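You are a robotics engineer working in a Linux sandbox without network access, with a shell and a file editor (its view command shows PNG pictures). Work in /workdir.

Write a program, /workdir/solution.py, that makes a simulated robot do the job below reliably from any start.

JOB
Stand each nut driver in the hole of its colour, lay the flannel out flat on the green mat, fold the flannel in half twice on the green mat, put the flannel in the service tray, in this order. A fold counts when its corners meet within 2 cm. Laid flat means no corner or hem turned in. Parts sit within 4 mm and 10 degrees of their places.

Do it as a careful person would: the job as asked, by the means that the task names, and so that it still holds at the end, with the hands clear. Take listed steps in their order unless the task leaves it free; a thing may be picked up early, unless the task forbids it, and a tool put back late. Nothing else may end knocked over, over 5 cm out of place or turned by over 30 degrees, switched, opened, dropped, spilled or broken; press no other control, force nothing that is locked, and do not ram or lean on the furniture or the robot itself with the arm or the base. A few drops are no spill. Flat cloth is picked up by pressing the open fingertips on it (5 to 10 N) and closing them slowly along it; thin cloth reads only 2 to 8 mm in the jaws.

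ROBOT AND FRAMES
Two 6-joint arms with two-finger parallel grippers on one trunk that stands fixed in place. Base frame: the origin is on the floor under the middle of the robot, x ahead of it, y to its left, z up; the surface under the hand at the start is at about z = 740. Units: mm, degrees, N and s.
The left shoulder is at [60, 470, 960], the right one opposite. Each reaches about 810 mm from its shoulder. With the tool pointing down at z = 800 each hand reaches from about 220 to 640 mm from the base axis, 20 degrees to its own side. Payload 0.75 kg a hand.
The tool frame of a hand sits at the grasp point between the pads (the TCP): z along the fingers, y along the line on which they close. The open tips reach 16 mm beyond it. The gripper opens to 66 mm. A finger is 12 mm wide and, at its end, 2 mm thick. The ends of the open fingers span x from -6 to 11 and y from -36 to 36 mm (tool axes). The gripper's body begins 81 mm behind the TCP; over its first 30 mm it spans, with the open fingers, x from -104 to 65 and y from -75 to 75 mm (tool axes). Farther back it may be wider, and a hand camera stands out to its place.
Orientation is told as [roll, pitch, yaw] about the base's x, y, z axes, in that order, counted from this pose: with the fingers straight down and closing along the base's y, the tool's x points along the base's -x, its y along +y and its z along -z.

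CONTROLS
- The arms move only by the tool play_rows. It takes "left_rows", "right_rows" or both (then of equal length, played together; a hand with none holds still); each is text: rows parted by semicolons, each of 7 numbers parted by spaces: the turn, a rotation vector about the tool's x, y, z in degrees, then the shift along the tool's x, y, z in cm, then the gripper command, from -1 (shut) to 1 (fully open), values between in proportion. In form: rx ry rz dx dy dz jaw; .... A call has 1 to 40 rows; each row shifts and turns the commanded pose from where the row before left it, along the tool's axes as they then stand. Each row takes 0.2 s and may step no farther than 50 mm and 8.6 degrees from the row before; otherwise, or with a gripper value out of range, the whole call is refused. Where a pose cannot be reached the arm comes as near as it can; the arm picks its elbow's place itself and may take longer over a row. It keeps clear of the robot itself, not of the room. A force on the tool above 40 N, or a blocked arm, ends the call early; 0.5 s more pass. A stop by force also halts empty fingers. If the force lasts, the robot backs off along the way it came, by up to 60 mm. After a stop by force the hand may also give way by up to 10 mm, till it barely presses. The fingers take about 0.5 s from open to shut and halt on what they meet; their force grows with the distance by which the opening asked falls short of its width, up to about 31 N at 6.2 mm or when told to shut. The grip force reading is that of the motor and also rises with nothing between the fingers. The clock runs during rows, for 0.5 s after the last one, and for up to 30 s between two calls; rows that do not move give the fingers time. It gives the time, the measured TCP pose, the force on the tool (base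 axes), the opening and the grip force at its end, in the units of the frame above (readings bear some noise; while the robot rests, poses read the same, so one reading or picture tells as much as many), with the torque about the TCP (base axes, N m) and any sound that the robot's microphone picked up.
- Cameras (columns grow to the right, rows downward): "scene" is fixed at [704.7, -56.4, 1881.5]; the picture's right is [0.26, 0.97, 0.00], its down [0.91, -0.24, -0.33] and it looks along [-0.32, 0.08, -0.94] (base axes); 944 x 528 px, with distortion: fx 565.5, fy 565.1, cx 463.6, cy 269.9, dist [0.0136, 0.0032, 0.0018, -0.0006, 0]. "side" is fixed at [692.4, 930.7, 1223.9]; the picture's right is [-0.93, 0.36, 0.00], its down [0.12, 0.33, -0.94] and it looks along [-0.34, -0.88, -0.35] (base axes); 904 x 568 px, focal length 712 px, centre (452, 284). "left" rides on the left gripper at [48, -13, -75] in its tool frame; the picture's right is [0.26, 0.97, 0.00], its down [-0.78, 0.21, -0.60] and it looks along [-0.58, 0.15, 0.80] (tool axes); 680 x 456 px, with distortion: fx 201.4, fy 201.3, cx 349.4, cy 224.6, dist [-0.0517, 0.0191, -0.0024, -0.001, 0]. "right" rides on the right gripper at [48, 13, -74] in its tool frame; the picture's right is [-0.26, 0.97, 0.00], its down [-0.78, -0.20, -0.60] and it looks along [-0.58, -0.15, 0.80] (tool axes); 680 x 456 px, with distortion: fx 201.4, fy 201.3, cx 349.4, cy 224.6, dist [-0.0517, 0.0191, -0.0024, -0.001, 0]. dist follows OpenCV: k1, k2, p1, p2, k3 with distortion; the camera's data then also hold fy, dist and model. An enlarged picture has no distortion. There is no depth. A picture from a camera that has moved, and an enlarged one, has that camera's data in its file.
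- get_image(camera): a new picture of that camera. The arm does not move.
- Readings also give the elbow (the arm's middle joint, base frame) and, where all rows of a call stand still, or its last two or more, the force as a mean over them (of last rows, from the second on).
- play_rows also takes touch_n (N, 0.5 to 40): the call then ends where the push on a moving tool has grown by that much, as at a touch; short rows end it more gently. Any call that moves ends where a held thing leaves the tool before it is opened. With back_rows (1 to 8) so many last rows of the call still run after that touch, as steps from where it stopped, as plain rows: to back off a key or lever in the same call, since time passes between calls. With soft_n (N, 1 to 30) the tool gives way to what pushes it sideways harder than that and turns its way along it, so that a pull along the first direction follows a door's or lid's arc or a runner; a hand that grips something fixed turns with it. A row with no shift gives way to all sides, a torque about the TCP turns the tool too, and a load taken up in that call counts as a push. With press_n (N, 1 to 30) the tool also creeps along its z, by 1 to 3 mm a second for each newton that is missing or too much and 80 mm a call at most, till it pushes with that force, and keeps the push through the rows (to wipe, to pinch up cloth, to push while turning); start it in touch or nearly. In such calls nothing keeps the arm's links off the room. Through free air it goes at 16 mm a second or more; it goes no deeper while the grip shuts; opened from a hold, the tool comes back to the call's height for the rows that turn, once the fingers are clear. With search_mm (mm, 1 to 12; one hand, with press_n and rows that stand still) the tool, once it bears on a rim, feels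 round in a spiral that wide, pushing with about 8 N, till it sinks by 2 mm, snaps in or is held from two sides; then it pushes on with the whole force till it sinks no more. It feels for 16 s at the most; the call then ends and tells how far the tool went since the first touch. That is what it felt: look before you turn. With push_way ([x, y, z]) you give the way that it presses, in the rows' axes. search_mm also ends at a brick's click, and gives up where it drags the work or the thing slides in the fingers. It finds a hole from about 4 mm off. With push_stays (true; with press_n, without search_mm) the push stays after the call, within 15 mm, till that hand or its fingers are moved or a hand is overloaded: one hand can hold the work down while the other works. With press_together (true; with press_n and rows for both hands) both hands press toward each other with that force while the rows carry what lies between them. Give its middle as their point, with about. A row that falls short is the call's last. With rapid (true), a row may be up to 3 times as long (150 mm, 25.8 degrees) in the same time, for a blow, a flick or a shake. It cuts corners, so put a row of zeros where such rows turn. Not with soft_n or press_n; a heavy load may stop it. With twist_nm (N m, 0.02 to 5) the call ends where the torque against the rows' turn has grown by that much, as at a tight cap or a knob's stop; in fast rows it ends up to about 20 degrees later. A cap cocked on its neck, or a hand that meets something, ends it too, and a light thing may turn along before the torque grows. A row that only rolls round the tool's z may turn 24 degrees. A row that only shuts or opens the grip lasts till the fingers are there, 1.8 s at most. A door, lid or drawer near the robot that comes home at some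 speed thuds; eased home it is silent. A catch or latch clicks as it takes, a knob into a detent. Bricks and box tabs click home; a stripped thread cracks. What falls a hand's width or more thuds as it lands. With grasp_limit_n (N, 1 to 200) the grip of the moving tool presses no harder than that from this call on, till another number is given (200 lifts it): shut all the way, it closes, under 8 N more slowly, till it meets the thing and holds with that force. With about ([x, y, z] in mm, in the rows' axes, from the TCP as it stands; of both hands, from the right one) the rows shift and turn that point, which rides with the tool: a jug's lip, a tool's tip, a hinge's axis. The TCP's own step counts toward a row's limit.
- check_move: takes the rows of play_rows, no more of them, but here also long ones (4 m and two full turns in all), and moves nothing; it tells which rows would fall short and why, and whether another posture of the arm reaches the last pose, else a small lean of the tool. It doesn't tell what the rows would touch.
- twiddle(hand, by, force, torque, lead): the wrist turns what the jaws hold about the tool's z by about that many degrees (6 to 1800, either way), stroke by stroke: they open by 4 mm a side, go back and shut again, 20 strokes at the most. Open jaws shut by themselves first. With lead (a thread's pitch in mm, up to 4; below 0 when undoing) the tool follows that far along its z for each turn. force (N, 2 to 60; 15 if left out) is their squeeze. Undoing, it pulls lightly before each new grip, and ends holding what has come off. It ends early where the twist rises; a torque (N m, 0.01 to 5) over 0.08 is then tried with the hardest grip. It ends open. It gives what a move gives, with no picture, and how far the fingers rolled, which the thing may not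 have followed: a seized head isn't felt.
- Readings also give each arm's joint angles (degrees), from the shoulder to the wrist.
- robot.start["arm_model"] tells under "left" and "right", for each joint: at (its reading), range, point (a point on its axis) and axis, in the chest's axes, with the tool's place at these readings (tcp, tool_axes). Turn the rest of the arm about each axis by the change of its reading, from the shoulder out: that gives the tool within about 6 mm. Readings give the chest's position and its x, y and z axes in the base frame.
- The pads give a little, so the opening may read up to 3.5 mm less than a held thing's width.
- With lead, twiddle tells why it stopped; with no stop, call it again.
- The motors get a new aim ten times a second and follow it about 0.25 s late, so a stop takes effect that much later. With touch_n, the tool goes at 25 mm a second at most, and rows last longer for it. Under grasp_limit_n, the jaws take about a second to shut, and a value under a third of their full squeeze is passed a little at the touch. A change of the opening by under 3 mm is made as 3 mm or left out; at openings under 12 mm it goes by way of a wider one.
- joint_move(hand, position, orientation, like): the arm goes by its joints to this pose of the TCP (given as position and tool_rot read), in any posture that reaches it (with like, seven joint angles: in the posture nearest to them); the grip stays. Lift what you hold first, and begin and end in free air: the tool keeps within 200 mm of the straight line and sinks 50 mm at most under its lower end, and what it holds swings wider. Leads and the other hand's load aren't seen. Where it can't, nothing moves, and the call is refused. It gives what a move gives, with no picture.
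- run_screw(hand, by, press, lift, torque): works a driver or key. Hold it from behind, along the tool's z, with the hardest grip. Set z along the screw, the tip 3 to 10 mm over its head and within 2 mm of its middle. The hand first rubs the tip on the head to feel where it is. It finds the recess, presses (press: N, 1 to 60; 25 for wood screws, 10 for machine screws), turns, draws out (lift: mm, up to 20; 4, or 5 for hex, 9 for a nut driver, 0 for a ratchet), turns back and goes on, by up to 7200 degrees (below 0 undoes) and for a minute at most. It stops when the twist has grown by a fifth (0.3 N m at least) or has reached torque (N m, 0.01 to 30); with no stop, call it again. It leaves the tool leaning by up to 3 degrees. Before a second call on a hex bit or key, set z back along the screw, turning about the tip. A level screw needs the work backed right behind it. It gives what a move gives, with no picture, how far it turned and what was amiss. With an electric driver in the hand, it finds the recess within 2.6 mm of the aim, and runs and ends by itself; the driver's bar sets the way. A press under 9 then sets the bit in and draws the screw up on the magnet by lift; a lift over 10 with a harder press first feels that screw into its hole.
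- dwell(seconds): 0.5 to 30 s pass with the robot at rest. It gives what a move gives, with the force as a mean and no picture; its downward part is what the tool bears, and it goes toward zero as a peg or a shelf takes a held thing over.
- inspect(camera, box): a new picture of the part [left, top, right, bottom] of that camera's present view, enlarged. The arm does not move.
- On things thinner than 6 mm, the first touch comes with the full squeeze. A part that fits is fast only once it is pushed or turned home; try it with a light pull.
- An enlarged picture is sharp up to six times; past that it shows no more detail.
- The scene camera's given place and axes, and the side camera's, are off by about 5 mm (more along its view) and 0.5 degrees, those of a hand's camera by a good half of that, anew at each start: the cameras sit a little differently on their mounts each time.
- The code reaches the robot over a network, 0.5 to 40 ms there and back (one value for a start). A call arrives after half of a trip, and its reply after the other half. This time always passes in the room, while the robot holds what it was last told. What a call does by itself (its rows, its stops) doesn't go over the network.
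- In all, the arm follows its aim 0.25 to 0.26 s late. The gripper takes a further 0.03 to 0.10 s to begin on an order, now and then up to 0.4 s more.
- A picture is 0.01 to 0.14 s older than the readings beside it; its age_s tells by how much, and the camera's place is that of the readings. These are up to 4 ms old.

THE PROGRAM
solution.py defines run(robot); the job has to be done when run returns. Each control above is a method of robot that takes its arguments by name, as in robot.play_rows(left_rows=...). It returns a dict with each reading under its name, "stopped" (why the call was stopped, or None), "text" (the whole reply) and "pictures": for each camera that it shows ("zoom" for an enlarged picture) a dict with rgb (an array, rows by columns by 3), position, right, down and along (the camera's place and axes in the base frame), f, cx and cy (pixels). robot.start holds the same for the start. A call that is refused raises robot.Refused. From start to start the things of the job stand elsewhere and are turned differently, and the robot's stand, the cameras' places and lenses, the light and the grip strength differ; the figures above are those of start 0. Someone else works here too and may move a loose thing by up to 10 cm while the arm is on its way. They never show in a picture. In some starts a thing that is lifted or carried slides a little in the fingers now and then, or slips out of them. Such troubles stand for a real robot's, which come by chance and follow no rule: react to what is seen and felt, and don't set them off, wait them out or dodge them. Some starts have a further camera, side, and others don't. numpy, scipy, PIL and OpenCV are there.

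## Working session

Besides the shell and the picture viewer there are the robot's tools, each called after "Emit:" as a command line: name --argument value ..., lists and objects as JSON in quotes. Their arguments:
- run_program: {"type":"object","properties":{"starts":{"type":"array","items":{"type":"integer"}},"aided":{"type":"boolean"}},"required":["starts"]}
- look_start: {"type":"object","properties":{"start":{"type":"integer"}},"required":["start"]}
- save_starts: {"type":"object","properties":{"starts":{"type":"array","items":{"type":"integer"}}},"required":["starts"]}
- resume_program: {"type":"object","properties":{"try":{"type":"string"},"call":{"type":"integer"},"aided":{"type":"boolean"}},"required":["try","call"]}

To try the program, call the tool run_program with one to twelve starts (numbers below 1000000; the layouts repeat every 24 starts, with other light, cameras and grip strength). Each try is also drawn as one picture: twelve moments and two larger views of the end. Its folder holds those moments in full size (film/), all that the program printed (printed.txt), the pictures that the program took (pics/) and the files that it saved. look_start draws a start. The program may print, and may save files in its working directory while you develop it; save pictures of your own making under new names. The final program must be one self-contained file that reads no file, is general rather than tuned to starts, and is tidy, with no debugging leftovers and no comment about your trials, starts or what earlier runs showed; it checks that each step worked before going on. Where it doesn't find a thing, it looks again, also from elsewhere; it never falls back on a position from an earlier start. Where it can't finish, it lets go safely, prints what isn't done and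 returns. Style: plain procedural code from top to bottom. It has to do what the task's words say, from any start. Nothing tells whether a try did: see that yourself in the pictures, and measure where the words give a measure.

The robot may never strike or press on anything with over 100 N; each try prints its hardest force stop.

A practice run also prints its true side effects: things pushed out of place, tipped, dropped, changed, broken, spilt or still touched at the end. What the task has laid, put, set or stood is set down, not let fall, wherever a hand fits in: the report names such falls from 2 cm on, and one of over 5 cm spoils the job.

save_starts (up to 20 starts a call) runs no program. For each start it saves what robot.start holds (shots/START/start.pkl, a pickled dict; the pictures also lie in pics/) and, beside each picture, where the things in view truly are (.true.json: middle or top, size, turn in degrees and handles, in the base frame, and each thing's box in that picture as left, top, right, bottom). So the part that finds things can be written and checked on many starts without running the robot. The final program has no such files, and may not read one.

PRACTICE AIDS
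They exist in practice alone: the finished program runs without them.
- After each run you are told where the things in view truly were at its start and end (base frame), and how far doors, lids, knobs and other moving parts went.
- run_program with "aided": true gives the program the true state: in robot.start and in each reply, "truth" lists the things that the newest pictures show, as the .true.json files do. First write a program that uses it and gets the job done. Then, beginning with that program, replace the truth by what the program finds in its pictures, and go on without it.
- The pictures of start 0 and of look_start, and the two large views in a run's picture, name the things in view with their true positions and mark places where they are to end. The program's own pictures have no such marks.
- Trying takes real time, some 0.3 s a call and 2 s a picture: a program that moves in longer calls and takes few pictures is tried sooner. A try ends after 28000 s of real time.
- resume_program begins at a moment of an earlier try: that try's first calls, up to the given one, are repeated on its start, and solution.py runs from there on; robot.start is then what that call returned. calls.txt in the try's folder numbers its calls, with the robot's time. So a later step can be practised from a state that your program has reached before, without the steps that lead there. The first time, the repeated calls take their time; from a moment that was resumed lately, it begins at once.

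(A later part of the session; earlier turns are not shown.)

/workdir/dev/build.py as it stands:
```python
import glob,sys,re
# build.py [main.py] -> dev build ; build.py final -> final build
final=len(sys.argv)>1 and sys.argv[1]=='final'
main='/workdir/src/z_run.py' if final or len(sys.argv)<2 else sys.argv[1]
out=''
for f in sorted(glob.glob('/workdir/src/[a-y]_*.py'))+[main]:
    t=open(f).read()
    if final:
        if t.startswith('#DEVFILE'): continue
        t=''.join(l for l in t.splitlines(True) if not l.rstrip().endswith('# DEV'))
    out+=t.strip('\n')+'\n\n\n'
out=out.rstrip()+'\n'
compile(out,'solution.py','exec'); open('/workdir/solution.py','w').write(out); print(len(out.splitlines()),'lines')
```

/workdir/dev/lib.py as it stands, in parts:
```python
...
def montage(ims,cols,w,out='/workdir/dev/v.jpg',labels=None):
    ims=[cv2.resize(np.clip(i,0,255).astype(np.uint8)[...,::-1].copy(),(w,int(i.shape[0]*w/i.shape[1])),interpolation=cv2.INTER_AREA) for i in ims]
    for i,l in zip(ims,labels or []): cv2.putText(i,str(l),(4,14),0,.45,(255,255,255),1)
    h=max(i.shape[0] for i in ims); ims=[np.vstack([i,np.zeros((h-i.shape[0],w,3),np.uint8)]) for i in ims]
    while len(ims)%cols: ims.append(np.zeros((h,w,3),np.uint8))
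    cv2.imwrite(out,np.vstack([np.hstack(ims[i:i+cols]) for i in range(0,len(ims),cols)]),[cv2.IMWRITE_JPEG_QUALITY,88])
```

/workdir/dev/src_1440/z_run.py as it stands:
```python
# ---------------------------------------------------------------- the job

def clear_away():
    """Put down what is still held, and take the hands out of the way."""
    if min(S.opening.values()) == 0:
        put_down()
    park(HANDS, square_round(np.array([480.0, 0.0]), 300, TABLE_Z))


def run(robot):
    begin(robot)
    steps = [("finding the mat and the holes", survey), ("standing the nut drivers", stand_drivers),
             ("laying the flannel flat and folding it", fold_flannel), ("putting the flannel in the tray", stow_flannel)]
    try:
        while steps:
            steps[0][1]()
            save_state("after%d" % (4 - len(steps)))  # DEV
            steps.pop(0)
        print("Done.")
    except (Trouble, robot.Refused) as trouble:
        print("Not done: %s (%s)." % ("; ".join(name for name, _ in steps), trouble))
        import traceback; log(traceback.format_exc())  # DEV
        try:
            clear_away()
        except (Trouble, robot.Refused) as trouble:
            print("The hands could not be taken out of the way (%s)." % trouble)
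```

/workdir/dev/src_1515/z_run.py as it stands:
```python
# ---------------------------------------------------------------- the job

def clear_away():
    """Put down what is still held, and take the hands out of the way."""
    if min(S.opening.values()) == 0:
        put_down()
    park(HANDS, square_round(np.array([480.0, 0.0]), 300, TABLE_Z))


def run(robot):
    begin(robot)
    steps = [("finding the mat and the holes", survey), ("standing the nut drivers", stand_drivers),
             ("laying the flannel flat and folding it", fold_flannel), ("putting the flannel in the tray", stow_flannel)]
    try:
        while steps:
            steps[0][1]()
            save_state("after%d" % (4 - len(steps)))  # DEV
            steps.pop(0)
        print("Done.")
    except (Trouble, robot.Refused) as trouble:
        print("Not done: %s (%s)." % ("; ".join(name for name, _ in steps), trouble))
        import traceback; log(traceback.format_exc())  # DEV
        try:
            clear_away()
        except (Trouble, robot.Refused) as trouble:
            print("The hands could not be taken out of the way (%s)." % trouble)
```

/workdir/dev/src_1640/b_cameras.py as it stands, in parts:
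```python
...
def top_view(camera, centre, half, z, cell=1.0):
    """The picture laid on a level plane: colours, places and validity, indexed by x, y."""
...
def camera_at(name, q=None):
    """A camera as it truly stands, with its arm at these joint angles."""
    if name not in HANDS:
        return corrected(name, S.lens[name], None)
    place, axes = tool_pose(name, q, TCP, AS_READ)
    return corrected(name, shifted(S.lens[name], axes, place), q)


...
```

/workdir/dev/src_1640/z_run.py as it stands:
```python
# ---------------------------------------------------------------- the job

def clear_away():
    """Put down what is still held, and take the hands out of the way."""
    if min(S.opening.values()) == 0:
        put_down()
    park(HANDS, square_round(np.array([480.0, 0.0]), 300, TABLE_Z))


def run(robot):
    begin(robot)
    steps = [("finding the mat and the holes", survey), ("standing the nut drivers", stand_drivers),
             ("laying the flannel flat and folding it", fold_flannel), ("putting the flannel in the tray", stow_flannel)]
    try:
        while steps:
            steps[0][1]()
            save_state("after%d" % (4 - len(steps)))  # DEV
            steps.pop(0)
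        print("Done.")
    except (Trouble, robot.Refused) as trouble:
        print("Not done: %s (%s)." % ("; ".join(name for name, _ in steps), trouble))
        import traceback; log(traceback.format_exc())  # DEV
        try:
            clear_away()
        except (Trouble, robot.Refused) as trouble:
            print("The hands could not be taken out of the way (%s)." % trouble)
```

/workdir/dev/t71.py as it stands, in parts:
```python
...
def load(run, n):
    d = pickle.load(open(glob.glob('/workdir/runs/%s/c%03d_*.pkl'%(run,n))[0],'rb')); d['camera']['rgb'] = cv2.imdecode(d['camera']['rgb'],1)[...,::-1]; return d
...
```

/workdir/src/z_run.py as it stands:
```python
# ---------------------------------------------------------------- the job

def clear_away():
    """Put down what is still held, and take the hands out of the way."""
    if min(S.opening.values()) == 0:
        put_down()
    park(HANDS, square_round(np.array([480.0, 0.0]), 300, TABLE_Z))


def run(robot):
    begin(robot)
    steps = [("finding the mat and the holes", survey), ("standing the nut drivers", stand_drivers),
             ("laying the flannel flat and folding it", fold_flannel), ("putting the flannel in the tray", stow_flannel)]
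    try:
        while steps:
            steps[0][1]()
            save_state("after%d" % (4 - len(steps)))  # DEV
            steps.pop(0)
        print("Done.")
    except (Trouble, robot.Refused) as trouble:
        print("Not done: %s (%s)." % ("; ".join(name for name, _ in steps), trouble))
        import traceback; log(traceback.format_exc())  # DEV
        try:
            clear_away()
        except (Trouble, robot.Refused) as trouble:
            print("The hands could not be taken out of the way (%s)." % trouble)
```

View /workdir/dev/v.jpg

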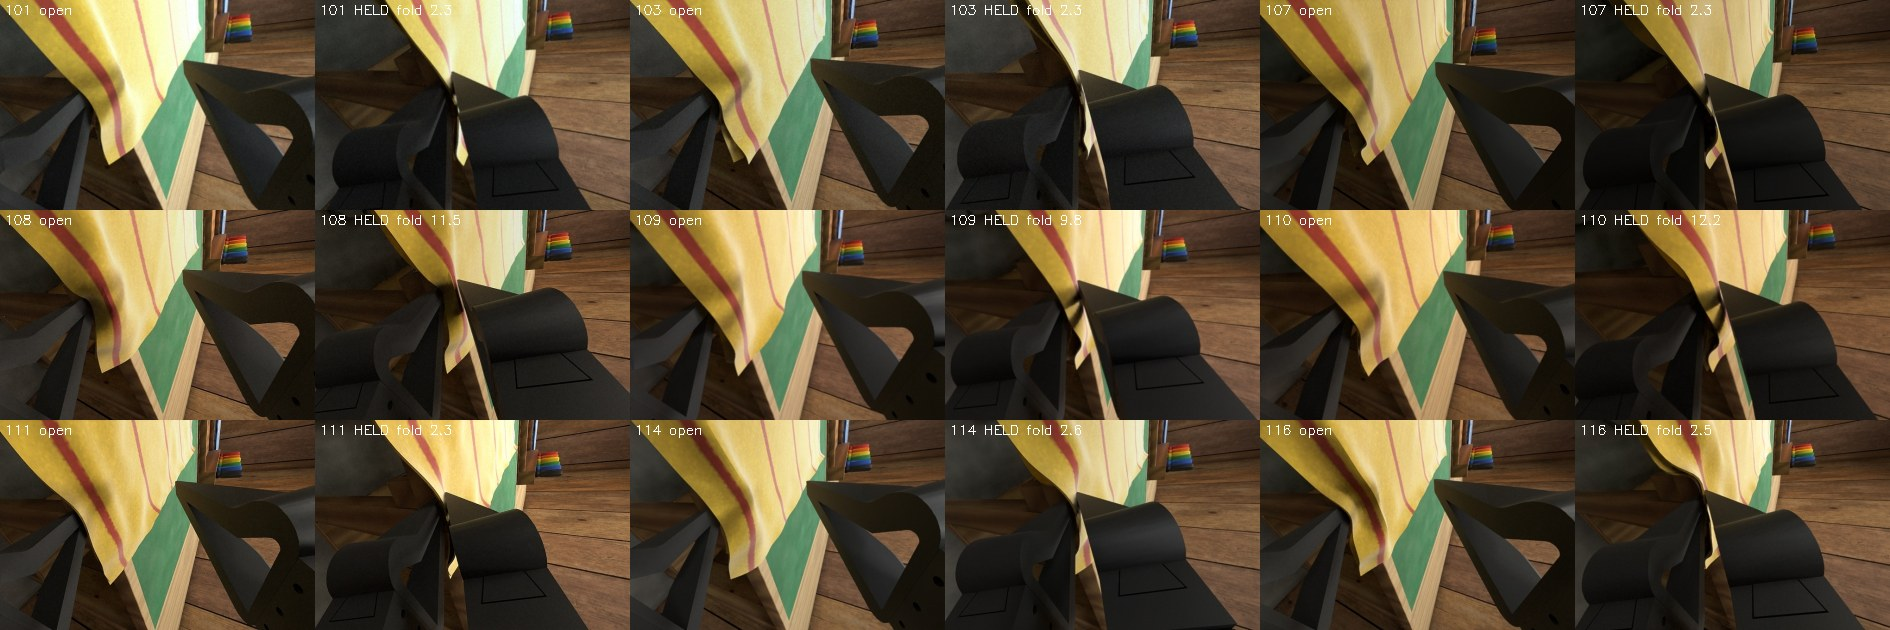

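```bash
cd /workdir && cat > dev/t73.py <<'EOF'
exec(open('/workdir/dev/lib.py').read())
import re, json
ims=[]
for s in (101,103,107,108,109,110,111,114,116):
    d='/workdir/runs/105_start%d/'%s; L=open(d+'log.txt',errors='ignore').read().split('\n')
    vars(S).update(pickle.load(open(d+'after0.pkl','rb')))
    for i in [k for k,l in enumerate(L) if l.startswith('GAPS2 lowered')]:
        t=float(re.match(r'\[ *\d+ +([\d.]+)',L[i-1]).group(1)); tip=np.array(re.search(r'\| r \[([^\]]*)\]',L[i-1]).group(1).split(),float)
        calls=[l.split() for l in open(d+'calls.txt')]
        n=[int(c[0]) for c in calls if c[3]=='get_image' and abs(float(c[1])-t)<0.25][0]
        f=glob.glob(d+'pics/%03d_scene.png'%n)
        if not f: print('none',s,n); continue
        cam=dict(camera_at('scene')); cam['rgb']=cv2.imread(f[0])[...,::-1]
        v=top_view(cam,tip[:2]+[0,-70],150,752,0.7)[0]
        ims.append((v.astype(np.uint8),'%d'%s))
montage([i for i,_ in ims],6,315,labels=[l for _,l in ims])
EOF
python3 dev/t73.py; cat src/b_cameras.py | sed -n 1,115p | grep -n "def " 
```

```text
none 101 437
none 103 535
none 107 337
none 108 490
none 109 458
none 110 430
none 110 830
none 111 521
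none 114 464
none 114 788
none 116 755
3:def project(camera, points):
17:def sight_lines(camera, pixels):
26:def meet_level(origin, rays, z):
31:def in_picture(camera, points, border=2):
37:def sample(image, pixels):
43:def top_view(camera, centre, half, z, cell=1.0):
55:def tint(rgb):
61:def shifted(camera, rotation, shift):
68:def camera_error(name, reading, model, mount):
79:def corrected(name, picture, reading):
83:def camera_at(name, q=None):
91:def take_picture(name):
97:def take_close_up(name, points):
112:def square_round(centre, half, z):Traceback (most recent call last):
  File "/workdir/dev/t73.py", line 16, in <module>
    montage([i for i,_ in ims],6,315,labels=[l for _,l in ims])
    ~~~~~~~^^^^^^^^^^^^^^^^^^^^^^^^^^^^^^^^^^^^^^^^^^^^^^^^^^^^
  File "<string>", line 25, in montage
ValueError: max() iterable argument is empty
```

View /workdir/dev/v.jpg

```text
The path /workdir/dev/v.jpg does not exist. Please provide a valid path.
```

```bash
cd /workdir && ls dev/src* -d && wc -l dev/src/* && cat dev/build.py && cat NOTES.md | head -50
```

```text
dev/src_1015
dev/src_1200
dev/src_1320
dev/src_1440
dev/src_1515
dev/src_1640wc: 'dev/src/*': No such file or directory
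```

```bash
cd /workdir && cat dev/build.py; wc -l dev/src_1640/*; ls dev | head -150
```

```text
import glob,sys,re
# build.py [main.py] -> dev build ; build.py final -> final build
final=len(sys.argv)>1 and sys.argv[1]=='final'
main='/workdir/src/z_run.py' if final or len(sys.argv)<2 else sys.argv[1]
out=''
for f in sorted(glob.glob('/workdir/src/[a-y]_*.py'))+[main]:
    t=open(f).read()
    if final:
        if t.startswith('#DEVFILE'): continue
        t=''.join(l for l in t.splitlines(True) if not l.rstrip().endswith('# DEV'))
    out+=t.strip('\n')+'\n\n\n'
out=out.rstrip()+'\n'
compile(out,'solution.py','exec'); open('/workdir/solution.py','w').write(out); print(len(out.splitlines()),'lines')
   193 dev/src_1640/a_geometry.py
   115 dev/src_1640/b_cameras.py
   239 dev/src_1640/c_landmarks.py
   301 dev/src_1640/d_motion.py
    64 dev/src_1640/e_survey.py
   232 dev/src_1640/f_drivers.py
   194 dev/src_1640/g_standing.py
   188 dev/src_1640/h_cloth_sight.py
    66 dev/src_1640/i_hanging_sight.py
   332 dev/src_1640/j_cloth_moves.py
   282 dev/src_1640/k_spreading.py
   237 dev/src_1640/l_folding.py
    73 dev/src_1640/m_stowing.py
    86 dev/src_1640/y_dev.py
    26 dev/src_1640/z_run.py
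  2628 total
arm.py
base.py
build.py
c1.py
c10.py
c2.py
c3.py
c4.py
c5.py
c6.py
c7.py
c8.py
c9.py
calib.py
calib2.py
calib_res.pkl
cc.py
cols.py
e1515.py
f2.sh
fl.sh
flats.pkl
l_folding_mid.py
l_folding_onehand.py
l_folding_prev.py
last.sh
lg.sh
lib.py
m0.jpg
m1.jpg
m1.py
m2.jpg
m2.py
m3.jpg
m3.py
m4.py
m5.py
m6.py
m7.py
m_tmp.py
mk.sh
mock.py
mont.py
montage.py
ms.sh
mt.sh
mx.sh
nt.sh
old_j1.py
old_k2.py
pick.py
raw.py
res.py
rounds.py
rows.pkl
sl.sh
src_1015
src_1200
src_1320
src_1440
src_1515
src_1640
sub.py
t1.py
t10.py
t11.py
t12.py
t13.py
t14.py
t15.py
t16.py
t2.py
t20.py
t21.py
t22.py
t23.py
t24.py
t3.py
t30.py
t4.py
t40.py
t41.py
t42.py
t43.py
t44.py
t45.py
t46.py
t47.py
t48.py
t49.py
t5.py
t50.py
t51.py
t52.py
t53.py
t54.py
t55.py
t6.py
t60.py
t61.py
t7.py
t70.py
t71.py
t72.py
t73.py
t8.py
t9.py
tc.py
v1.jpg
v2.jpg
v_0.jpg
v_10.jpg
v_14.jpg
v_2.jpg
v_3.jpg
v_7.jpg
vv.py
x.sh
x1.py
x_air.py
zoom.py
```

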